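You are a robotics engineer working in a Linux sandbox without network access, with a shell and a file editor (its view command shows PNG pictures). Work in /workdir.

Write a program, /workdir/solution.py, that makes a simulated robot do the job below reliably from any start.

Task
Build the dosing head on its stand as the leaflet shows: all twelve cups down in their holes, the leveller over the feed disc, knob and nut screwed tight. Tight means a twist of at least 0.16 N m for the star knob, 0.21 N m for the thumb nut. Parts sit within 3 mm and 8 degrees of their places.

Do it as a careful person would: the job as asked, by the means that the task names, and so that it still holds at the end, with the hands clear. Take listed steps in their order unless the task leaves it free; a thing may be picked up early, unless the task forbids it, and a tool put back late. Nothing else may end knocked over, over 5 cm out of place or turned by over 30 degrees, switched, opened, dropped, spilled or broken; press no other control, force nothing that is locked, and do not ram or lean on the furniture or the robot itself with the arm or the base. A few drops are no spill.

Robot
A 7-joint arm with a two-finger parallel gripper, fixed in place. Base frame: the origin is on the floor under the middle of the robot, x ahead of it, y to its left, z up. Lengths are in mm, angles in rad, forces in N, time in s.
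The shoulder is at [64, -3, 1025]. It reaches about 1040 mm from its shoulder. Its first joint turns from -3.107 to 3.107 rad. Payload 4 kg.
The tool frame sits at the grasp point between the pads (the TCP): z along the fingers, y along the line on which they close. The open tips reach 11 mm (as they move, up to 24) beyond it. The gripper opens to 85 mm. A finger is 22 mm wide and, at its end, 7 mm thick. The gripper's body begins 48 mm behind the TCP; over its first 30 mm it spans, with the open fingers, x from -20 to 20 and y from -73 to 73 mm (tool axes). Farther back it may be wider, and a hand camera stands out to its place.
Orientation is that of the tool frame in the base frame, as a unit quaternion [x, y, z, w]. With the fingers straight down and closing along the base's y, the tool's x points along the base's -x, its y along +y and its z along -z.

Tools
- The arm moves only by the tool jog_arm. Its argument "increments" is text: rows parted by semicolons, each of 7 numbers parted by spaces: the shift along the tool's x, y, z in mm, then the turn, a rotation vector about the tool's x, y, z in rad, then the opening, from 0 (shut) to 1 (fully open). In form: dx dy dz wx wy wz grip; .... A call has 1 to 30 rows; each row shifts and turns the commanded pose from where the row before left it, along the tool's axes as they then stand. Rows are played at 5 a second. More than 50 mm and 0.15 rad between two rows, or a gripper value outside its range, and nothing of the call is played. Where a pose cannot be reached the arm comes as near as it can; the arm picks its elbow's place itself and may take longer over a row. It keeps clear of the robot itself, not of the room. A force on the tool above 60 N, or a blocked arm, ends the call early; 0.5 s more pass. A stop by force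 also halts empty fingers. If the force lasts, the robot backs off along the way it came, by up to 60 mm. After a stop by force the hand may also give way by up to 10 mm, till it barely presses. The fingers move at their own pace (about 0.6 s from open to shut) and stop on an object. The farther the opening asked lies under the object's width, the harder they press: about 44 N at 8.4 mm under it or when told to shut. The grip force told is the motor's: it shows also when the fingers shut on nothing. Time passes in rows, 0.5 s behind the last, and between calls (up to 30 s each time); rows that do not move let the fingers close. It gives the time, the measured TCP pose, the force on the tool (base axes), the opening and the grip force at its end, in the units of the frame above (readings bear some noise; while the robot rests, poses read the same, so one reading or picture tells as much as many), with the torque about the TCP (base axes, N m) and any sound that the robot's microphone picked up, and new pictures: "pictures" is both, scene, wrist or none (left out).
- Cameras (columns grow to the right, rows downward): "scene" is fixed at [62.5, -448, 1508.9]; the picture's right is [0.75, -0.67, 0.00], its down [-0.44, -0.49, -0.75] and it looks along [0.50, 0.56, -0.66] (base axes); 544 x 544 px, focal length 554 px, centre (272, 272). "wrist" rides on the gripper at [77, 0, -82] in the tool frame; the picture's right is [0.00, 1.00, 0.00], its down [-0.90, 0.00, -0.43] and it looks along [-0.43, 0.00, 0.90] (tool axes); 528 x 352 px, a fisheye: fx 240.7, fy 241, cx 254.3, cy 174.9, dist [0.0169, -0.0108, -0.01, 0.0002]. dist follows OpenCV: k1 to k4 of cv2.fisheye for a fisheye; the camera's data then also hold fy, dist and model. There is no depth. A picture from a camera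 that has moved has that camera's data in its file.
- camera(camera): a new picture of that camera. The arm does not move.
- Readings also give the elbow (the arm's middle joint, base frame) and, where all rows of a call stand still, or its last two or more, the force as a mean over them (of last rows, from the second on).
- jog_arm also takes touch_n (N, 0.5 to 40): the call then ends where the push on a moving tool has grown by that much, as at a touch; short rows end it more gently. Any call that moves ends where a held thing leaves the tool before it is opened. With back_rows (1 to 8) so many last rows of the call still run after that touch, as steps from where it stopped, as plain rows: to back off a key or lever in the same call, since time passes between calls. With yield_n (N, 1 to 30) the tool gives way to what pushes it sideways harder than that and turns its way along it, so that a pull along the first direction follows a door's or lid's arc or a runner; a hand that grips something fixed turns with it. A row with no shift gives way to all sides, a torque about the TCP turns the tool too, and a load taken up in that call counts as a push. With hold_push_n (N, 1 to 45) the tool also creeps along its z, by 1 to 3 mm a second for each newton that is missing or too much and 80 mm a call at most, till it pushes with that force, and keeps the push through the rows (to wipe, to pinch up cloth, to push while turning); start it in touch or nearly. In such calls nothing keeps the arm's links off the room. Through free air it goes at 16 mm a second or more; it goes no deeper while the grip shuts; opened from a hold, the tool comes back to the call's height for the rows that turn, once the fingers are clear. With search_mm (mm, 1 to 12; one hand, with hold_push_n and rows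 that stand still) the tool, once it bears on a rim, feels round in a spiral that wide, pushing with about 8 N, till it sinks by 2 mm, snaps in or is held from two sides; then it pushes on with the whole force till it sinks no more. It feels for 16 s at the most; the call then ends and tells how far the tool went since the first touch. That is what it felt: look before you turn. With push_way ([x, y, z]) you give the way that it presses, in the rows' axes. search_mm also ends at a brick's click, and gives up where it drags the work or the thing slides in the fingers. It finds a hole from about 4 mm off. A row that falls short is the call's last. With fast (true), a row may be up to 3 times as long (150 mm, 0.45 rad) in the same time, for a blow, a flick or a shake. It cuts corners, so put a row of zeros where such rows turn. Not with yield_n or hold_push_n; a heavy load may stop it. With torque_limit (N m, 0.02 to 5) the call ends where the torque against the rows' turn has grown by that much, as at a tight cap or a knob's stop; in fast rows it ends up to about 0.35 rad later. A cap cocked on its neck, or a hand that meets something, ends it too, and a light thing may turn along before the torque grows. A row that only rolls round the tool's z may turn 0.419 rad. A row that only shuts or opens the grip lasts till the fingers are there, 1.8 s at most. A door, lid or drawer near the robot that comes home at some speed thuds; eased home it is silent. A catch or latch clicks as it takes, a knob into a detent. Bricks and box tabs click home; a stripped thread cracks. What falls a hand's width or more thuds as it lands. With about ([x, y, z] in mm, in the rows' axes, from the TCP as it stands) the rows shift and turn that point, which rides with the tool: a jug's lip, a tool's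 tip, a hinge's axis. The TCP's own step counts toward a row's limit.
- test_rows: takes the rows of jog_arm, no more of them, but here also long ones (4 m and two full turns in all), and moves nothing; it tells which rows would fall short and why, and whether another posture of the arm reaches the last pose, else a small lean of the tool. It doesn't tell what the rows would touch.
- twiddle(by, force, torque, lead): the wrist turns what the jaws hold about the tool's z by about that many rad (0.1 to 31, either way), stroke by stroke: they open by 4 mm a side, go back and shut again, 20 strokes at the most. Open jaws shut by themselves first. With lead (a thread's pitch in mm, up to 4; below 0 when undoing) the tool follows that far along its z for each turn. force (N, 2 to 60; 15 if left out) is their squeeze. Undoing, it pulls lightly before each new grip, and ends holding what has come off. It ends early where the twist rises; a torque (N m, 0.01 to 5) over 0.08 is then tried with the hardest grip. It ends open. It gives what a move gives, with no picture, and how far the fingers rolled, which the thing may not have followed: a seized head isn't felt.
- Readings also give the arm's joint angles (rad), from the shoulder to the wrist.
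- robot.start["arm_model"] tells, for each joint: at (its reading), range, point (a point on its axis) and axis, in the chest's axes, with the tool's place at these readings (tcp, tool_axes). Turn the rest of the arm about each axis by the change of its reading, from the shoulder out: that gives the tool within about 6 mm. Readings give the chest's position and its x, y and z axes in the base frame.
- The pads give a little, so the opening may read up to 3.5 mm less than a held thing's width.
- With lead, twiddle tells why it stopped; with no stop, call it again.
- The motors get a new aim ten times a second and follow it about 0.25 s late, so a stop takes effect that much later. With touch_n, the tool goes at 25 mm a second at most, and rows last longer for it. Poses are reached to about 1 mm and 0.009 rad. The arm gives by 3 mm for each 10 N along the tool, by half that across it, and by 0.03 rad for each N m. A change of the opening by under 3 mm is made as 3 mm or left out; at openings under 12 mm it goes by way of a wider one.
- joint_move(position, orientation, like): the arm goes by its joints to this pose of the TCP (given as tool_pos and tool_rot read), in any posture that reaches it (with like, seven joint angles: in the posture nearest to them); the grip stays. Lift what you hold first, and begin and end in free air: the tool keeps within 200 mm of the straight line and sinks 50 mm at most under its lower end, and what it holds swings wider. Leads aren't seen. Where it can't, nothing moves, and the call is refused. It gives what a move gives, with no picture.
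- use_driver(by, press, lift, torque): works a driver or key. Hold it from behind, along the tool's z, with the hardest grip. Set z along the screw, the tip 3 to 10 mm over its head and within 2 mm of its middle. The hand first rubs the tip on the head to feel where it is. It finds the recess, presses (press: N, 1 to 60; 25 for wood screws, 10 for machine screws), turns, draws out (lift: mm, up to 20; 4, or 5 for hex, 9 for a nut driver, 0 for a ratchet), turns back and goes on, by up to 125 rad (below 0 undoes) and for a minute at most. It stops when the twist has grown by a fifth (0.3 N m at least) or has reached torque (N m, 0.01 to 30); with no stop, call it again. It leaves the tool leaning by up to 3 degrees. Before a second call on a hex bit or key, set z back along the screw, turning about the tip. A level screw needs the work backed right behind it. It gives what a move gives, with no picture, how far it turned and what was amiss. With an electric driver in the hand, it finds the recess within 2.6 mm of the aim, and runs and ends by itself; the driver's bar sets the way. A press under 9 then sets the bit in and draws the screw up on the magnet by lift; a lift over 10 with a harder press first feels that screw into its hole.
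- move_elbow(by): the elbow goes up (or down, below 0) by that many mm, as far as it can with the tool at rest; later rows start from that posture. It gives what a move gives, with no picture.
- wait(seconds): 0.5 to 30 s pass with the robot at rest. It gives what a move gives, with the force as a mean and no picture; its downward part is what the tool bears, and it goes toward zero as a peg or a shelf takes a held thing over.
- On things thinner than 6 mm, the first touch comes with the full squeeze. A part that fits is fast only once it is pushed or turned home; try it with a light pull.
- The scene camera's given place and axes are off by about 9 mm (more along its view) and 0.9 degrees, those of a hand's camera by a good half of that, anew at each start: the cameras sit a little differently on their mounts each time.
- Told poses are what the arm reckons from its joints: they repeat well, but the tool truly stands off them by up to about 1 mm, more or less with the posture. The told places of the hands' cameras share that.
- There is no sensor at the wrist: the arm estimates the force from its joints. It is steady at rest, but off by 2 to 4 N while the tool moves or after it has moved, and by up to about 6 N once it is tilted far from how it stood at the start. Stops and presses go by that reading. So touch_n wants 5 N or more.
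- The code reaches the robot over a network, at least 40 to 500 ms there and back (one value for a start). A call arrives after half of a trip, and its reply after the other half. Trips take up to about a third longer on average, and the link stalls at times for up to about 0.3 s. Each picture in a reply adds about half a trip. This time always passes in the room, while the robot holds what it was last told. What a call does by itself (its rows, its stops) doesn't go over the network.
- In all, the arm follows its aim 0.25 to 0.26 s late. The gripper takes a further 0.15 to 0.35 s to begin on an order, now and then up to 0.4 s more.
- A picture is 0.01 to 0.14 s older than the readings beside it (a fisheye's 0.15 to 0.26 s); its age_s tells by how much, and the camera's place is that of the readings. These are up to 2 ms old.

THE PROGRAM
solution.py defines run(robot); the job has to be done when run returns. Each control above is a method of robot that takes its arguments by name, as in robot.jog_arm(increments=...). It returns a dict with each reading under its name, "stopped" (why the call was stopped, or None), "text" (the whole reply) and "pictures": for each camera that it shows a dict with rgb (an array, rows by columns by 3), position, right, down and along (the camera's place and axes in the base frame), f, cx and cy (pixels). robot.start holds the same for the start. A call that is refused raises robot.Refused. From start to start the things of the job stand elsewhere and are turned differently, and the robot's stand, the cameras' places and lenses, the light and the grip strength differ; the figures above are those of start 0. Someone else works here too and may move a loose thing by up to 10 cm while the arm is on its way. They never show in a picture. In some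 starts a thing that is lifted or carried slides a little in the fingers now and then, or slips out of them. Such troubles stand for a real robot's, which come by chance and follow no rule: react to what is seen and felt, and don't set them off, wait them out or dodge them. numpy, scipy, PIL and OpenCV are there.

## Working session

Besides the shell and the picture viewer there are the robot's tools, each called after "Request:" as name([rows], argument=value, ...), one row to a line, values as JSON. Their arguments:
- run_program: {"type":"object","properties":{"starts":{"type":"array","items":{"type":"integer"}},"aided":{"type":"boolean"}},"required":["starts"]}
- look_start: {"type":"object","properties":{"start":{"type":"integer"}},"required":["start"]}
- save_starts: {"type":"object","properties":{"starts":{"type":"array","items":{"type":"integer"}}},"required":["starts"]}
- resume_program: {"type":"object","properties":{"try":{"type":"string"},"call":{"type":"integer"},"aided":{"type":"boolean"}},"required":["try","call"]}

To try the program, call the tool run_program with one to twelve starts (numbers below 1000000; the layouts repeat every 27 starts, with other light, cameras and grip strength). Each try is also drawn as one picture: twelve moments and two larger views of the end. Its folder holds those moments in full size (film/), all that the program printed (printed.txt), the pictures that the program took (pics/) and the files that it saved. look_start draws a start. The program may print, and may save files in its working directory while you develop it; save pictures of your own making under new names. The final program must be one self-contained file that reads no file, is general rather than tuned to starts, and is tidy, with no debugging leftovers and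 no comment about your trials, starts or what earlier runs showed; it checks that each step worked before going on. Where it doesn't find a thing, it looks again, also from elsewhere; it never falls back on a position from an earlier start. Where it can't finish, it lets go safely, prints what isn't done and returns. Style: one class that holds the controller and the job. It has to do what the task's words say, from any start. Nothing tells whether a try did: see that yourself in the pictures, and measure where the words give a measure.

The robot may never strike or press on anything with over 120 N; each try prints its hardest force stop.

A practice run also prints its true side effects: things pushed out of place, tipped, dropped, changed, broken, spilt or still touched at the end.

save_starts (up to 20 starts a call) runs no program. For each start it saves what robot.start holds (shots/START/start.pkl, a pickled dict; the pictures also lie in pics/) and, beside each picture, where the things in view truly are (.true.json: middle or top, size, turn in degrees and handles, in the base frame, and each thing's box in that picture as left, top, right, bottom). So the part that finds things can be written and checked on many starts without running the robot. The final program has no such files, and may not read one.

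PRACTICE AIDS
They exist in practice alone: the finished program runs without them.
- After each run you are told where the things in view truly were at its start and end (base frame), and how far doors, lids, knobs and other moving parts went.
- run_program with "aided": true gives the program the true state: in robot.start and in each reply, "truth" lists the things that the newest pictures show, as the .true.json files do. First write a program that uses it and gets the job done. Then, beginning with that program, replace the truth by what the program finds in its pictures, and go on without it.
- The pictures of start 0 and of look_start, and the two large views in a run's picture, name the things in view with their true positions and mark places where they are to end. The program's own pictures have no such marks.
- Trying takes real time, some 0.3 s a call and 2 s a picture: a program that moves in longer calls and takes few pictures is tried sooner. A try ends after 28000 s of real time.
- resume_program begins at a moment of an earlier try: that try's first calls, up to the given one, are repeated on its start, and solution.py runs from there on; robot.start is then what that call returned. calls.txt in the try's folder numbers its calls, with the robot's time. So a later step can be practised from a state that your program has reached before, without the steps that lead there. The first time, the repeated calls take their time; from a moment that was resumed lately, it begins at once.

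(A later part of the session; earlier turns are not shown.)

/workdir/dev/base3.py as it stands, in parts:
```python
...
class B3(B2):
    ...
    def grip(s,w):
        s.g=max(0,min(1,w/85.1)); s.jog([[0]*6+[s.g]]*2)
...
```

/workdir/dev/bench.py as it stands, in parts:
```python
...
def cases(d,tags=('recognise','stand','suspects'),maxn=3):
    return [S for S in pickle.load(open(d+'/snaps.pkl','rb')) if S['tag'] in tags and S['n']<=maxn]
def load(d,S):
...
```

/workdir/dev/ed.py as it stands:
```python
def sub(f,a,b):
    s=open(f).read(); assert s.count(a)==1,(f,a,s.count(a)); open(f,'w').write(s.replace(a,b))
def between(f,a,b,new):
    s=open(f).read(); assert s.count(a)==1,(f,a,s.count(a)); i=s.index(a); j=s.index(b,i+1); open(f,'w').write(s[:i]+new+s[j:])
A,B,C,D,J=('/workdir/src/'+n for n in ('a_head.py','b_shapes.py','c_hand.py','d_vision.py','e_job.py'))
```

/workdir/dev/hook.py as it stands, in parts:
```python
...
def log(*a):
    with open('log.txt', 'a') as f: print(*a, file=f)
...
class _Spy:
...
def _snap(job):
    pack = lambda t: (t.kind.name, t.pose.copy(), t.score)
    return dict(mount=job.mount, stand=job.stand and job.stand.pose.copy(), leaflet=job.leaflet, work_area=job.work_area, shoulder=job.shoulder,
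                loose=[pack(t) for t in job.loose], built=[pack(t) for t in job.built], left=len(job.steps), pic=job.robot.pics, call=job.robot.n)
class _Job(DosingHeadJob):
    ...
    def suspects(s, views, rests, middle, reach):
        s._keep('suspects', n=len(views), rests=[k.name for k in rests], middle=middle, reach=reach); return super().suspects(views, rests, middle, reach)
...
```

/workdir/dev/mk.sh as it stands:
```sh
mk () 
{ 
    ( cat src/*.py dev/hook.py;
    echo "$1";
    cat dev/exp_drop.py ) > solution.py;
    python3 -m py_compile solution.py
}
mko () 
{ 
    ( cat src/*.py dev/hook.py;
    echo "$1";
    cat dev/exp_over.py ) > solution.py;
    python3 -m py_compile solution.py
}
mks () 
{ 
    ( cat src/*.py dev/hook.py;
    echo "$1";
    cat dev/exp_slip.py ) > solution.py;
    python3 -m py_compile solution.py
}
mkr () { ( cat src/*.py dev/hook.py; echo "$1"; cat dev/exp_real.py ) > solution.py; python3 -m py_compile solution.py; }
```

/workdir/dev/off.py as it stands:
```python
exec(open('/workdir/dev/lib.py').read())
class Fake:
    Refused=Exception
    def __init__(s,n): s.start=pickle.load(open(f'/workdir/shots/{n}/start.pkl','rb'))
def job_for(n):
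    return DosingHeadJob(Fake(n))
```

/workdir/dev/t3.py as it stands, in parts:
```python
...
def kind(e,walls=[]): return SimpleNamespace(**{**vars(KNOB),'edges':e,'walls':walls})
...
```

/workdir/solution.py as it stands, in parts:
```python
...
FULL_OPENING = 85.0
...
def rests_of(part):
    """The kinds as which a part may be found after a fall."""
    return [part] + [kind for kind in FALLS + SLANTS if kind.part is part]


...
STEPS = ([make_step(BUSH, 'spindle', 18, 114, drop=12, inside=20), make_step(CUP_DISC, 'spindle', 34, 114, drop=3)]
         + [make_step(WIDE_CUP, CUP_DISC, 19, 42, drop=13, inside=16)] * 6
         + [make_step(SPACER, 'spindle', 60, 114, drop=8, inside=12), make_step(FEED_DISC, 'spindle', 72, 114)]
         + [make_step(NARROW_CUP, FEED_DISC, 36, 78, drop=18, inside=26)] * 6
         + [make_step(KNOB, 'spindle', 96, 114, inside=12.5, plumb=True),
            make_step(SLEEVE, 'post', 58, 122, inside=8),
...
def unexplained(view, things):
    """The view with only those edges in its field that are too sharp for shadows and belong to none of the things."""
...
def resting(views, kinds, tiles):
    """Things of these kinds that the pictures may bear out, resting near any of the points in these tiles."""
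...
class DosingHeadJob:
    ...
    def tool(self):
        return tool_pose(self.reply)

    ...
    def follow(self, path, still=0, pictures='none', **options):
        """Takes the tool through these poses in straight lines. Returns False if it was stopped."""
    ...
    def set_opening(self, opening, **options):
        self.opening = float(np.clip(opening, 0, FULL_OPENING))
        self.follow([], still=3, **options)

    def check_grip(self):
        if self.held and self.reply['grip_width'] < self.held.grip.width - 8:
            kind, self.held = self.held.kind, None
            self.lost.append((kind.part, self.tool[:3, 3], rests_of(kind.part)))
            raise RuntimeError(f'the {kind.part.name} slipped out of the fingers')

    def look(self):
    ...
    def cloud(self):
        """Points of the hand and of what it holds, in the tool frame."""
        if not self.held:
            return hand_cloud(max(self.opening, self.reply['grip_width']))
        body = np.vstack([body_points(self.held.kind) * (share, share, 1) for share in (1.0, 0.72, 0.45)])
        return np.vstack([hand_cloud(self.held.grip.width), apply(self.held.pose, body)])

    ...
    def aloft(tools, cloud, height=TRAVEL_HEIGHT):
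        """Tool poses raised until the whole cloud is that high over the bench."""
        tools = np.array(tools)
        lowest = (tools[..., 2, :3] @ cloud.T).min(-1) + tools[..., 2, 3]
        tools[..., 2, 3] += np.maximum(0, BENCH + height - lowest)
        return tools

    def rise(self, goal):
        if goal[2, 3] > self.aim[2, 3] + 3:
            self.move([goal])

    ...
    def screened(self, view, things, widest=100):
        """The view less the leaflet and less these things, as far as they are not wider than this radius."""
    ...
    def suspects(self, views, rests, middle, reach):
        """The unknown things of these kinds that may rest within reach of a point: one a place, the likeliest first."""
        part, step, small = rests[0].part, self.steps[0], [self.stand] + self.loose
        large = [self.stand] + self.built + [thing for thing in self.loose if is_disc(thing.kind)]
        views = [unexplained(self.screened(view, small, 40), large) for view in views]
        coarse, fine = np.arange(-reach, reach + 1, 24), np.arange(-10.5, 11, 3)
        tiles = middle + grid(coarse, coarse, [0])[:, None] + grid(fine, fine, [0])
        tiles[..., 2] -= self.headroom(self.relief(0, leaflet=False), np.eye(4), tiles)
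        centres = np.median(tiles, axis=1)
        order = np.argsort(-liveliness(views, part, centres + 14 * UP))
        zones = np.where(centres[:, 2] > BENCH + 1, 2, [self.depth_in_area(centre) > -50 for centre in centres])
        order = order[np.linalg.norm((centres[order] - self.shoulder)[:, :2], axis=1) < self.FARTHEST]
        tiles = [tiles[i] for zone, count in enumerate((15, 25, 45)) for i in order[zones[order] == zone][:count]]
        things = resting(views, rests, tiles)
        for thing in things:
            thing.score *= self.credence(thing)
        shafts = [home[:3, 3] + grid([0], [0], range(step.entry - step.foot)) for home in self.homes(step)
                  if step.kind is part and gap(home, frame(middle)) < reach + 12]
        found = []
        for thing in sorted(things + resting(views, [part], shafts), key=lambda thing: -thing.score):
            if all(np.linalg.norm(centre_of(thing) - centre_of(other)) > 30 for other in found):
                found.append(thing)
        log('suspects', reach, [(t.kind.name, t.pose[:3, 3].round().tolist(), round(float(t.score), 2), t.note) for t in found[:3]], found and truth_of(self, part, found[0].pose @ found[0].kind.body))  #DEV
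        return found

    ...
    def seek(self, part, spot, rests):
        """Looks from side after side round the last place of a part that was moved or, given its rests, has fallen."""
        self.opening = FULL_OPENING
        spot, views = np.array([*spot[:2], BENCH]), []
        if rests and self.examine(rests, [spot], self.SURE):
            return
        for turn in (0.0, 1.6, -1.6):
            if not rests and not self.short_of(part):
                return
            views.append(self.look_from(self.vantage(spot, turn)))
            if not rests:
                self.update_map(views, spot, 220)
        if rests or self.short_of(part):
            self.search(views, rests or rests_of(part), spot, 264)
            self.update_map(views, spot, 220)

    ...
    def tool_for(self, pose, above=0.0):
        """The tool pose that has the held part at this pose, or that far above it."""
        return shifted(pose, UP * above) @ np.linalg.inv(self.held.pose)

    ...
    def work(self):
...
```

View /tmp/a.png

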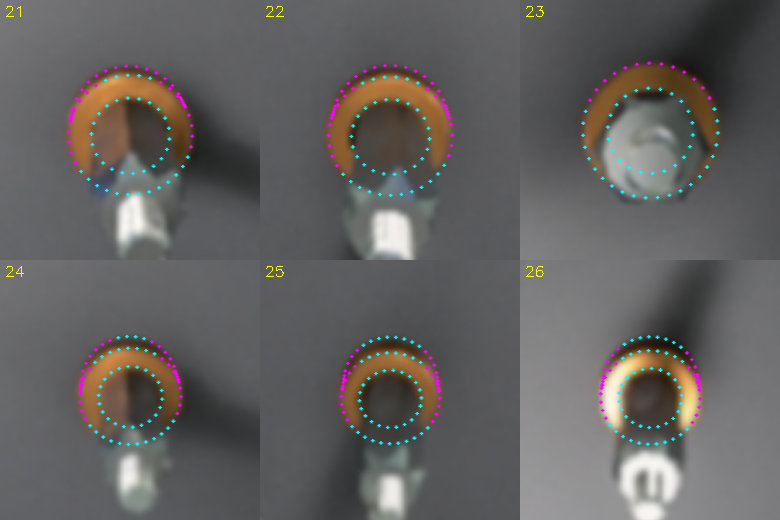

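```bash
cd /workdir && cat > /tmp/e.py <<'E'
exec(open('/workdir/dev/ed.py').read())
sub(J,"""        views = [unexplained(self.screened(view, small, 40), large) for view in views]
""","""        whole = [unexplained(view, large) for view in views]
        views = [self.screened(view, small, 40) for view in whole]
""")
sub(J,"things + resting(views, [part], shafts)","things + resting(whole, [part], shafts)")
sub(J,"""            kind, self.held = self.held.kind, None
            self.lost.append((kind.part, self.tool[:3, 3], rests_of(kind.part)))
            raise RuntimeError(f'the {kind.part.name} slipped out of the fingers')
""","""            part, width, self.held = self.held.kind.part, self.held.grip.width, None
            self.lost.append((part, self.tool[:3, 3], rests_of(part)))
            self.set_opening(width + 4)     # they may have shut on the spindle or the post
            raise RuntimeError(f'the {part.name} slipped out of the fingers')
""")
sub(J,'''has fallen."""
        self.opening = FULL_OPENING
''','''has fallen."""
        self.rise(self.aloft(self.aim, self.cloud()))
        self.opening = FULL_OPENING
''')
sub(J,"# they may have shut on","# the fingers may have shut on")
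E
python3 /tmp/e.py; cat > dev/exp_entry.py <<'E'
# practice only: the fingers open and shut again as chosen parts enter their place; the normal recovery follows
class _Drop(_Job):
    done=set(); rng=np.random.default_rng(int(_tm.time()*1000)%100000)
    def line_up(s, step):
        home, above = super().line_up(step); n=len(STEPS)-len(s.steps)
        if n in WHICH and n not in s.done:
            s.done.add(n); ahead=step.entry-step.foot
            h=s.rng.uniform(max(above, step.inside, ahead-14), ahead+12)
            s.follow([s.tool_for(home,h)], touch_n=7)
            held, s.held = s.held, None
            s.set_opening(s.reply['grip_width']+10); log('DROPPED at', round(h-ahead,1))
            s.held=held; s.set_opening(0); log('CAUGHT', s.reply['grip_width'])
        return home, above
def run(robot):
    t=_tm.process_time(); job=_Drop(_Spy(robot)); job.work(); _pk.dump(_snap(job), open('state.pkl', 'wb')); log('END cpu', round(_tm.process_time() - t), 'left', len(job.steps))
E
echo 'mke () { ( cat src/*.py dev/hook.py; echo "$1"; cat dev/exp_entry.py ) > solution.py; python3 -m py_compile solution.py; }' >> dev/mk.sh
cat > /tmp/t1.py <<'E'
exec(open('/workdir/dev/bench.py').read())
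d='runs/042_start2700'
for s in cases(d)[:2]:
    job,vs,part,T=load(d,s); job.suspects(vs,rests_of(part),s['middle'],s['reach'])
E
python3 /tmp/t1.py | cut -c1-150; source dev/mk.sh; mke "WHICH=(0,1,2,3,8,9,10,11,16,17,18,19)"
```

```text
suspects 24 [('thrust bush', [666.0, 210.0, 757.0], 0.44, (0.51, 0.03, 0.69)), ('slanting thrust bush', [674.0, 213.0, 820.0], 0.0, (0.06, 0.04, 0.09)
suspects 264 [('thrust bush', [666.0, 210.0, 759.0], 0.47, (0.49, 0.04, 0.68)), ('toppled thrust bush', [533.0, 294.0, 740.0], 0.09, (0.21, 0.0, 0.39)
```

Request:
run_program(starts=[2700,57,61,73], aided=true)

```text
start 2700: the program ran to its end; ended at 451 s after 219 calls; force stops 0; side effects: none; picture: runs/043_start2700/film.png
truly, at the start (base frame, mm): thrust bush middle [460.0, 93.0, 748.0], turned 13.0 degrees; cup disc middle [686.0, 387.0, 753.0], turned 22.0 degrees; wide cup middle [429.0, 151.0, 754.0], turned 83.0 degrees; wide cup middle [448.0, 378.0, 754.0], turned -81.0 degrees; wide cup middle [545.0, 397.0, 754.0], turned -6.0 degrees; wide cup middle [401.0, 312.0, 754.0], turned 8.0 degrees; wide cup middle [563.0, 585.0, 754.0], turned 171.0 degrees; wide cup middle [521.0, 662.0, 754.0], turned 146.0 degrees; dose spacer middle [439.0, 466.0, 746.0], turned -22.0 degrees; feed disc middle [676.0, -32.0, 752.0], turned -110.0 degrees; narrow cup middle [530.0, 317.0, 763.0], turned -65.0 degrees; narrow cup middle [541.0, 91.0, 763.0], turned -105.0 degrees; narrow cup middle [570.0, -261.0, 763.0], turned -167.0 degrees; narrow cup middle [619.0, -196.0, 763.0], turned -84.0 degrees; narrow cup middle [800.0, -170.0, 763.0], turned 66.0 degrees; narrow cup middle [430.0, -112.0, 763.0], turned 152.0 degrees
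truly, at the end (base frame, mm): cup disc middle [665.0, 210.0, 787.0], turned 30.0 degrees; wide cup middle [429.0, 151.0, 754.0], turned 83.0 degrees; wide cup middle [448.0, 378.0, 754.0], turned -81.0 degrees; wide cup middle [545.0, 397.0, 754.0], turned -6.0 degrees; wide cup middle [401.0, 312.0, 754.0], turned 8.0 degrees; wide cup middle [640.0, 254.0, 773.0], turned 47.0 degrees; wide cup middle [614.0, 210.0, 773.0], turned 71.0 degrees; dose spacer middle [439.0, 466.0, 746.0], turned -22.0 degrees; feed disc middle [676.0, -32.0, 752.0], turned -110.0 degrees; narrow cup middle [530.0, 317.0, 763.0], turned -65.0 degrees; narrow cup middle [541.0, 91.0, 763.0], turned -105.0 degrees; narrow cup middle [570.0, -261.0, 763.0], turned -167.0 degrees; narrow cup middle [619.0, -196.0, 763.0], turned -84.0 degrees; narrow cup middle [800.0, -170.0, 763.0], turned 66.0 degrees; narrow cup middle [430.0, -112.0, 763.0], turned 152.0 degrees; post sleeve middle [548.0, -170.0, 753.0], turned 44.0 degrees
Setback: the thrust bush slipped out of the fingers.
Setback: the thrust bush fell into its place.
Setback: the cup disc slipped out of the fingers.
Setback: the cup disc fell into its place.
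Setback: the wide cup slipped out of the fingers.
Setback: the wide cup fell into its place.
Setback: the wide cup slipped out of the fingers.
Not fitted: wide cup, wide cup, wide cup, wide cup, wide cup, dose spacer, feed disc, narrow cup, narrow cup, narrow cup, narrow cup, narrow cup, narrow cup, star knob, post sleeve, leveller, thumb nut.

start 57: the program ran to its end; ended at 2495 s after 1086 calls; force stops 0; side effects: none; picture: runs/043_start57/film.png
truly, at the start (base frame, mm): thrust bush middle [411.0, 198.0, 748.0], turned 40.0 degrees; cup disc middle [431.0, 421.0, 753.0], turned -25.0 degrees; wide cup middle [199.0, 472.0, 754.0], turned 58.0 degrees; wide cup middle [212.0, 280.0, 754.0], turned -80.0 degrees; wide cup middle [327.0, 552.0, 754.0], turned 179.0 degrees; wide cup middle [348.0, 297.0, 754.0], turned 66.0 degrees; wide cup middle [495.0, 125.0, 754.0], turned -115.0 degrees; wide cup middle [265.0, 377.0, 754.0], turned -150.0 degrees; dose spacer middle [523.0, 25.0, 746.0], turned -137.0 degrees; feed disc middle [782.0, 131.0, 752.0], turned 26.0 degrees; narrow cup middle [817.0, -16.0, 763.0], turned -55.0 degrees; narrow cup middle [622.0, -104.0, 763.0], turned -1.0 degrees; narrow cup middle [688.0, -44.0, 763.0], turned -43.0 degrees; narrow cup middle [654.0, 59.0, 763.0], turned 80.0 degrees; narrow cup middle [928.0, -22.0, 763.0], turned 70.0 degrees; narrow cup middle [729.0, -115.0, 763.0], turned 161.0 degrees
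truly, at the end (base frame, mm): cup disc middle [604.0, 265.0, 787.0], turned -165.0 degrees; wide cup middle [567.0, 229.0, 773.0], turned -17.0 degrees; wide cup middle [654.0, 252.0, 773.0], turned 172.0 degrees; wide cup middle [641.0, 301.0, 773.0], turned 58.0 degrees; wide cup middle [591.0, 316.0, 773.0], turned 146.0 degrees; wide cup middle [618.0, 214.0, 773.0], turned -159.0 degrees; wide cup middle [554.0, 279.0, 773.0], turned 76.0 degrees; dose spacer middle [605.0, 266.0, 806.0], turned -122.0 degrees; feed disc middle [782.0, 131.0, 752.0], turned 26.0 degrees; narrow cup middle [817.0, -16.0, 763.0], turned -55.0 degrees; narrow cup middle [622.0, -104.0, 763.0], turned -1.0 degrees; narrow cup middle [688.0, -44.0, 763.0], turned -43.0 degrees; narrow cup middle [654.0, 59.0, 763.0], turned 80.0 degrees; narrow cup middle [928.0, -22.0, 763.0], turned 70.0 degrees; narrow cup middle [729.0, -115.0, 763.0], turned 161.0 degrees; post sleeve middle [598.0, 96.0, 753.0], turned -79.0 degrees
Setback: the thrust bush slipped out of the fingers.
Setback: the thrust bush fell into its place.
Setback: the cup disc slipped out of the fingers.
Setback: the wide cup slipped out of the fingers.
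Setback: the wide cup fell into its place.
Setback: the wide cup slipped out of the fingers.
Setback: the wide cup fell into its place.
Setback: the dose spacer slipped out of the fingers.
Setback: no dose spacer was found.
Setback: no dose spacer was found.
Setback: no dose spacer was found.
Setback: no dose spacer was found.
Setback: no dose spacer was found.
Setback: the dose spacer fell into its place.
Not fitted: feed disc, narrow cup, narrow cup, narrow cup, narrow cup, narrow cup, narrow cup, star knob, post sleeve, leveller, thumb nut.

start 61: the program ran to its end; ended at 2379 s after 1058 calls; force stops 0; side effects: none; picture: runs/043_start61/film.png
truly, at the start (base frame, mm): thrust bush middle [462.0, 506.0, 748.0], turned 103.0 degrees; cup disc middle [732.0, 292.0, 753.0], turned -96.0 degrees; wide cup middle [476.0, 385.0, 754.0], turned 170.0 degrees; wide cup middle [508.0, 160.0, 754.0], turned 73.0 degrees; wide cup middle [441.0, 257.0, 754.0], turned 172.0 degrees; wide cup middle [470.0, 79.0, 754.0], turned 0.0 degrees; wide cup middle [563.0, 485.0, 754.0], turned 18.0 degrees; wide cup middle [544.0, 403.0, 754.0], turned -93.0 degrees; dose spacer middle [549.0, -45.0, 746.0], turned -121.0 degrees; feed disc middle [701.0, -163.0, 752.0], turned -100.0 degrees; narrow cup middle [405.0, 46.0, 763.0], turned -9.0 degrees; narrow cup middle [491.0, -148.0, 763.0], turned 9.0 degrees; narrow cup middle [570.0, -115.0, 763.0], turned 39.0 degrees; narrow cup middle [476.0, -262.0, 763.0], turned 69.0 degrees; narrow cup middle [506.0, 12.0, 763.0], turned 179.0 degrees; narrow cup middle [584.0, -319.0, 763.0], turned 176.0 degrees
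truly, at the end (base frame, mm): cup disc middle [665.0, 110.0, 787.0], turned -90.0 degrees; wide cup middle [639.0, 154.0, 773.0], turned -104.0 degrees; wide cup middle [639.0, 65.0, 773.0], turned 165.0 degrees; wide cup middle [691.0, 155.0, 773.0], turned 138.0 degrees; wide cup middle [691.0, 65.0, 773.0], turned -90.0 degrees; wide cup middle [717.0, 110.0, 773.0], turned -1.0 degrees; wide cup middle [612.0, 109.0, 773.0], turned -65.0 degrees; feed disc middle [665.0, 110.0, 824.0], turned -90.0 degrees; narrow cup middle [405.0, 46.0, 763.0], turned -9.0 degrees; narrow cup middle [491.0, -148.0, 763.0], turned 9.0 degrees; narrow cup middle [570.0, -115.0, 763.0], turned 39.0 degrees; narrow cup middle [476.0, -262.0, 763.0], turned 69.0 degrees; narrow cup middle [506.0, 12.0, 763.0], turned 179.0 degrees; narrow cup middle [584.0, -319.0, 763.0], turned 176.0 degrees; post sleeve middle [459.0, -95.0, 753.0], turned 27.0 degrees; leaf leveller middle [770.0, -299.0, 750.0], turned -169.0 degrees
Setback: the thrust bush slipped out of the fingers.
Setback: the thrust bush fell into its place.
Setback: the cup disc slipped out of the fingers.
Setback: the wide cup slipped out of the fingers.
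Setback: the wide cup fell into its place.
Setback: the wide cup slipped out of the fingers.
Setback: the wide cup fell into its place.
Setback: the dose spacer slipped out of the fingers.
Setback: the dose spacer fell into its place.
Setback: the feed disc slipped out of the fingers.
Setback: no feed disc was found.
Setback: no feed disc was found.
Setback: no feed disc was found.
Setback: no feed disc was found.
Not fitted: feed disc, narrow cup, narrow cup, narrow cup, narrow cup, narrow cup, narrow cup, star knob, post sleeve, leveller, thumb nut.

start 73: the program ran to its end; ended at 2699 s after 1239 calls; force stops 0; side effects: none; picture: runs/043_start73/film.png
truly, at the start (base frame, mm): thrust bush middle [452.0, 265.0, 748.0], turned -115.0 degrees; cup disc middle [617.0, 371.0, 753.0], turned 92.0 degrees; wide cup middle [730.0, 204.0, 754.0], turned 50.0 degrees; wide cup middle [537.0, 588.0, 754.0], turned 117.0 degrees; wide cup middle [426.0, 481.0, 754.0], turned -98.0 degrees; wide cup middle [439.0, 389.0, 754.0], turned 100.0 degrees; wide cup middle [649.0, 512.0, 754.0], turned 23.0 degrees; wide cup middle [518.0, 698.0, 754.0], turned -145.0 degrees; dose spacer middle [419.0, 171.0, 746.0], turned -176.0 degrees; feed disc middle [621.0, -13.0, 752.0], turned -103.0 degrees; narrow cup middle [423.0, -194.0, 763.0], turned -50.0 degrees; narrow cup middle [386.0, 115.0, 763.0], turned -145.0 degrees; narrow cup middle [775.0, -134.0, 763.0], turned -116.0 degrees; narrow cup middle [486.0, 186.0, 763.0], turned -54.0 degrees; narrow cup middle [448.0, 75.0, 763.0], turned -46.0 degrees; narrow cup middle [595.0, -191.0, 763.0], turned -63.0 degrees
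truly, at the end (base frame, mm): cup disc middle [615.0, 210.0, 787.0], turned -90.0 degrees; wide cup middle [642.0, 164.0, 773.0], turned 119.0 degrees; wide cup middle [667.0, 210.0, 773.0], turned 27.0 degrees; wide cup middle [641.0, 255.0, 773.0], turned -170.0 degrees; wide cup middle [589.0, 164.0, 773.0], turned 95.0 degrees; wide cup middle [563.0, 209.0, 773.0], turned -11.0 degrees; wide cup middle [588.0, 255.0, 773.0], turned 113.0 degrees; dose spacer middle [615.0, 210.0, 806.0], turned -173.0 degrees; feed disc middle [621.0, -13.0, 752.0], turned -103.0 degrees; narrow cup middle [423.0, -194.0, 763.0], turned -50.0 degrees; narrow cup middle [386.0, 115.0, 763.0], turned -145.0 degrees; narrow cup middle [775.0, -134.0, 763.0], turned -116.0 degrees; narrow cup middle [486.0, 186.0, 763.0], turned -54.0 degrees; narrow cup middle [448.0, 75.0, 763.0], turned -46.0 degrees; narrow cup middle [595.0, -191.0, 763.0], turned -63.0 degrees; post sleeve middle [514.0, -175.0, 753.0], turned -60.0 degrees
Setback: the thrust bush slipped out of the fingers.
Setback: the thrust bush fell into its place.
Setback: the cup disc slipped out of the fingers.
Setback: the wide cup slipped out of the fingers.
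Setback: the wide cup fell into its place.
Setback: the wide cup slipped out of the fingers.
Setback: the wide cup fell into its place.
Setback: the dose spacer slipped out of the fingers.
Setback: no dose spacer was found.
Setback: no dose spacer was found.
Setback: no dose spacer was found.
Setback: no dose spacer was found.
Setback: no dose spacer was found.
Setback: no dose spacer was found.
Not fitted: dose spacer, feed disc, narrow cup, narrow cup, narrow cup, narrow cup, narrow cup, narrow cup, star knob, post sleeve, leveller, thumb nut.
```

```bash
cd /workdir; for d in runs/043_start*; do echo == $d; grep -E "^(DROPPED|CAUGHT|suspects)" $d/log.txt | awk '/^DROPPED/{n=0} n++<2' | cut -c1-118; done
```

```text
== runs/043_start2700
DROPPED at 9.7
suspects 24 [('thrust bush', [666.0, 210.0, 758.0], 0.46, (0.49, 0.03, 0.69)), ('slanting thrust bush', [672.0, 215.0,
DROPPED at -7.1
suspects 24 [('cup disc', [666.0, 210.0, 767.0], 0.29, (0.32, 0.01, 0.41))] true-believed [-1.2 -0.4  6.7] tilt 0
DROPPED at 1.1
suspects 24 [('wide cup', [615.0, 211.0, 758.0], 0.41, (0.28, 0.04, 0.6)), ('slanting wide cup', [620.0, 211.0, 784.0]
DROPPED at -0.1
== runs/043_start57
DROPPED at 3.0
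suspects 24 [('thrust bush', [604.0, 265.0, 758.0], 0.43, (0.46, 0.02, 0.65)), ('toppled thrust bush', [626.0, 242.0, 
DROPPED at 8.5
suspects 24 [('cup disc', [604.0, 265.0, 767.0], 0.27, (0.3, 0.01, 0.38))] true-believed [ 0.7 -0.2  7.1] tilt 0
DROPPED at 11.8
suspects 24 [('wide cup', [641.0, 301.0, 758.0], 0.34, (0.39, 0.03, 0.53)), ('toppled wide cup', [640.0, 300.0, 783.0]
DROPPED at 4.5
suspects 24 [('wide cup', [567.0, 229.0, 759.0], 0.36, (0.4, 0.03, 0.61)), ('toppled wide cup', [568.0, 230.0, 785.0],
DROPPED at 11.7
suspects 24 [('dose spacer', [604.0, 266.0, 800.0], 0.23, (0.24, 0.02, 0.34)), ('slanting dose spacer', [640.0, 299.0,
== runs/043_start61
DROPPED at -13.0
suspects 24 [('thrust bush', [665.0, 109.0, 758.0], 0.43, (0.43, 0.01, 0.64)), ('toppled thrust bush', [673.0, 107.0, 
DROPPED at -5.6
suspects 24 [('cup disc', [666.0, 109.0, 770.0], 0.27, (0.25, 0.06, 0.56))] true-believed [-0.7  1.2  3.8] tilt 0
DROPPED at -4.0
suspects 24 [('wide cup', [717.0, 108.0, 757.0], 0.29, (0.34, 0.04, 0.49)), ('toppled wide cup', [719.0, 112.0, 782.0]
DROPPED at 10.6
suspects 24 [('wide cup', [613.0, 108.0, 759.0], 0.37, (0.4, 0.02, 0.56)), ('toppled wide cup', [614.0, 109.0, 785.0],
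DROPPED at -1.3
suspects 24 [('dose spacer', [666.0, 108.0, 800.0], 0.24, (0.26, 0.01, 0.36)), ('slanting dose spacer', [686.0, 143.0,
DROPPED at -10.5
suspects 24 [('feed disc', [668.0, 111.0, 785.0], 0.06, (0.05, 0.01, 0.08)), ('feed disc', [666.0, 110.0, 740.0], 0.04
== runs/043_start73
DROPPED at -3.6
suspects 24 [('thrust bush', [615.0, 209.0, 758.0], 0.43, (0.42, 0.02, 0.6))] true-believed [-0.1  0.7  0.3] tilt 0
DROPPED at 5.0
suspects 24 [('cup disc', [615.0, 209.0, 770.0], 0.3, (0.27, 0.05, 0.54))] true-believed [0.  0.7 3.8] tilt 0
DROPPED at 2.4
suspects 24 [('wide cup', [588.0, 255.0, 758.0], 0.3, (0.33, 0.03, 0.51)), ('toppled wide cup', [594.0, 256.0, 784.0],
DROPPED at -5.7
suspects 24 [('wide cup', [563.0, 209.0, 759.0], 0.41, (0.41, 0.02, 0.59))] true-believed [ 0.1  0.3 -0.3] tilt 1
DROPPED at -3.8
suspects 24 [('dose spacer', [615.0, 210.0, 800.0], 0.23, (0.22, 0.02, 0.33)), ('slanting dose spacer', [613.0, 192.0,
```

```bash
cd /workdir && wc -l src/*.py && grep -n "def " src/e_job.py src/d_vision.py && cat dev/mk.sh && cat dev/exp_entry.py
```

```text
   68 src/a_head.py
  319 src/b_shapes.py
   85 src/c_hand.py
  406 src/d_vision.py
  961 src/e_job.py
 1839 total
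src/e_job.py:17:    def __init__(self, robot):
src/e_job.py:38:    def tool(self):
src/e_job.py:41:    def take(self, reply, aim=None, way=0.0):
src/e_job.py:53:    def follow(self, path, still=0, pictures='none', **options):
src/e_job.py:77:    def move(self, path, **options):
src/e_job.py:86:    def lower(self, goal, touch=7):
src/e_job.py:94:    def set_opening(self, opening, **options):
src/e_job.py:98:    def check_grip(self):
src/e_job.py:105:    def look(self):
src/e_job.py:112:    def cloud(self):
src/e_job.py:120:    def aloft(tools, cloud, height=TRAVEL_HEIGHT):
src/e_job.py:127:    def rise(self, goal):
src/e_job.py:131:    def route(self, ends, inward, easing):
src/e_job.py:150:    def travel(self, goal):
src/e_job.py:169:    def unwind(self):
src/e_job.py:189:    def relief(self, margin, but=None, leaflet=True):
src/e_job.py:194:        def slab(pose, x0, x1, half_width, top):
src/e_job.py:216:    def headroom(self, relief, tools, cloud):
src/e_job.py:222:    def depth_in_area(self, point):
src/e_job.py:226:    def screened(self, view, things, widest=100):
src/e_job.py:237:    def view_on(self, view, thing):
src/e_job.py:243:    def update_map(self, views, middle, reach, cell=1.5):
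src/e_job.py:263:    def learn_mount(self, views, things):
src/e_job.py:271:    def forget(self, thing, rests=()):
src/e_job.py:277:    def tried(self, thing):
src/e_job.py:281:    def credence(self, thing):
src/e_job.py:290:    def suspects(self, views, rests, middle, reach):
src/e_job.py:316:    def examine(self, rests, points, least):
src/e_job.py:337:    def search(self, views, rests, middle, reach):
src/e_job.py:342:    def bearing(self, point):
src/e_job.py:345:    def eye_at(self, point, heading, lean):
src/e_job.py:350:    def look_from(self, tool):
src/e_job.py:354:    def sweep(self, shift=0.0):
src/e_job.py:363:    def find_stand(self):
src/e_job.py:376:    def survey(self):
src/e_job.py:404:    def vantage(self, point, turn=0.0, distance=280):
src/e_job.py:416:    def look_closely(self, point, turn):
src/e_job.py:422:    def known(self, part):
src/e_job.py:427:    def short_of(self, part):
src/e_job.py:431:    def seek(self, part, spot, rests):
src/e_job.py:448:    def find(self, part):
src/e_job.py:469:    def latest(self, kind):
src/e_job.py:472:    def homes(self, step):
src/e_job.py:487:    def free_spots(self, thing, rest):
src/e_job.py:505:    def handiest(self, thing, kind, poses):
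src/e_job.py:515:    def parking(self, thing, rest):
src/e_job.py:524:    def judge(self, poses, hands, opening, reliefs, drop=0.0):
src/e_job.py:543:    def reliefs(self, but=None):
src/e_job.py:546:    def plan_grasp(self, thing, grips, goals, drop=0.0, leans=LEANS):
src/e_job.py:569:    def plan_release(self, goals, drop=0.0):
src/e_job.py:585:    def approach(self, thing, plan):
src/e_job.py:613:    def pick(self, thing, plan):
src/e_job.py:634:    def measure_grasp(self, thing, grip):
src/e_job.py:639:        def centred(pose):
src/e_job.py:651:    def check_hold(self, view):
src/e_job.py:669:    def tool_for(self, pose, above=0.0):
src/e_job.py:673:    def let_go(self):
src/e_job.py:677:    def set_down(self, rest=None, trusted=True):
src/e_job.py:696:    def shift(self, thing, rest=None):
src/e_job.py:705:    def stand_up(self, thing):
src/e_job.py:714:    def make_room(self, thing):
src/e_job.py:721:    def acquire(self, step):
src/e_job.py:745:    def measure_disc(self, view, kind):
src/e_job.py:764:    def line_up(self, step):
src/e_job.py:784:    def height_over(self, pose):
src/e_job.py:787:    def feel_in(self, step, home, above):
src/e_job.py:813:    def deep_enough(step, above):
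src/e_job.py:817:    def insert(self, step):
src/e_job.py:831:    def tighten(self):
src/e_job.py:844:    def standing_proud(view, thing):
src/e_job.py:857:    def inspect(self, thing):
src/e_job.py:872:    def screw_down(self, thing):
src/e_job.py:885:    def release(self, thing):
src/e_job.py:898:    def tick_off(self, thing):
src/e_job.py:903:    def install(self):
src/e_job.py:919:    def attempt(self, *actions):
src/e_job.py:930:    def persist(self, action, tries):
src/e_job.py:934:    def empty_hand(self):
src/e_job.py:938:    def leave_here(self):
src/e_job.py:943:    def stand_clear(self):
src/e_job.py:948:    def work(self):
src/e_job.py:960:def run(robot):
src/d_vision.py:8:def tool_pose(reply):
src/d_vision.py:12:def make_view(reply, mount, balance):
src/d_vision.py:26:def remount(view, mount):
src/d_vision.py:36:def without(view, bodies):
src/d_vision.py:46:def project(view, points, camera=None):
src/d_vision.py:55:def sample(image, pixels, method=cv2.INTER_LINEAR):
src/d_vision.py:60:def edge_field(image, noise):
src/d_vision.py:67:def doubled(tangents):
src/d_vision.py:73:def tint(rgb):
src/d_vision.py:78:def likeness(view, kind, rgb):
src/d_vision.py:87:def white_balance(views, stand):
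src/d_vision.py:94:def edge_pixels(view, edges, poses):
src/d_vision.py:103:def support(views, kind, poses, enough=0.4):
src/d_vision.py:116:def nudge(kind, pose, change):
src/d_vision.py:121:def match_edges(view, kind, pose, reach):
src/d_vision.py:139:def fit(views, kind, pose, spread, reaches=(3.5, 2.5, 1.5, 1.5), mount=None):
src/d_vision.py:150:    def errors(change, matches):
src/d_vision.py:172:def nearest(views, pose, count):
src/d_vision.py:176:def best_of(views, kind, poses):
src/d_vision.py:180:def best_near(views, kind, pose):
src/d_vision.py:186:def locate(view, kind, pose):
src/d_vision.py:192:def overhead(views, xs, ys, z, measure):
src/d_vision.py:210:def stamp(points, values, cell):
src/d_vision.py:219:def candidates(views, kind, low, high, bench, limit, cell=1.5, turns=None):
src/d_vision.py:239:def calibrate(near, far, pose):
src/d_vision.py:248:def sight(views, things):
src/d_vision.py:260:def refine_mount(sightings):
src/d_vision.py:268:    def errors(change):
src/d_vision.py:277:def detect(views, kinds, low, high, bench, cell=1.5):
src/d_vision.py:291:def unexplained(view, things):
src/d_vision.py:314:def liveliness(views, part, points):
src/d_vision.py:327:def stack(kind, yaw, points):
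src/d_vision.py:334:def evidence(views, kind, poses):
src/d_vision.py:339:def berths(kind, tile):
src/d_vision.py:353:def resting(views, kinds, tiles):
src/d_vision.py:380:def colouring(views, thing):
src/d_vision.py:392:def upright_spread(kind, spread=2.0):
src/d_vision.py:397:def overlap(one, other):
src/d_vision.py:401:def shows(view, thing):
mk () 
{ 
    ( cat src/*.py dev/hook.py;
    echo "$1";
    cat dev/exp_drop.py ) > solution.py;
    python3 -m py_compile solution.py
}
mko () 
{ 
    ( cat src/*.py dev/hook.py;
    echo "$1";
    cat dev/exp_over.py ) > solution.py;
    python3 -m py_compile solution.py
}
mks () 
{ 
    ( cat src/*.py dev/hook.py;
    echo "$1";
    cat dev/exp_slip.py ) > solution.py;
    python3 -m py_compile solution.py
}
mkr () { ( cat src/*.py dev/hook.py; echo "$1"; cat dev/exp_real.py ) > solution.py; python3 -m py_compile solution.py; }
mke () { ( cat src/*.py dev/hook.py; echo "$1"; cat dev/exp_entry.py ) > solution.py; python3 -m py_compile solution.py; }
# practice only: the fingers open and shut again as chosen parts enter their place; the normal recovery follows
class _Drop(_Job):
    done=set(); rng=np.random.default_rng(int(_tm.time()*1000)%100000)
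    def line_up(s, step):
        home, above = super().line_up(step); n=len(STEPS)-len(s.steps)
        if n in WHICH and n not in s.done:
            s.done.add(n); ahead=step.entry-step.foot
            h=s.rng.uniform(max(above, step.inside, ahead-14), ahead+12)
            s.follow([s.tool_for(home,h)], touch_n=7)
            held, s.held = s.held, None
            s.set_opening(s.reply['grip_width']+10); log('DROPPED at', round(h-ahead,1))
            s.held=held; s.set_opening(0); log('CAUGHT', s.reply['grip_width'])
        return home, above
def run(robot):
    t=_tm.process_time(); job=_Drop(_Spy(robot)); job.work(); _pk.dump(_snap(job), open('state.pkl', 'wb')); log('END cpu', round(_tm.process_time() - t), 'left', len(job.steps))
```

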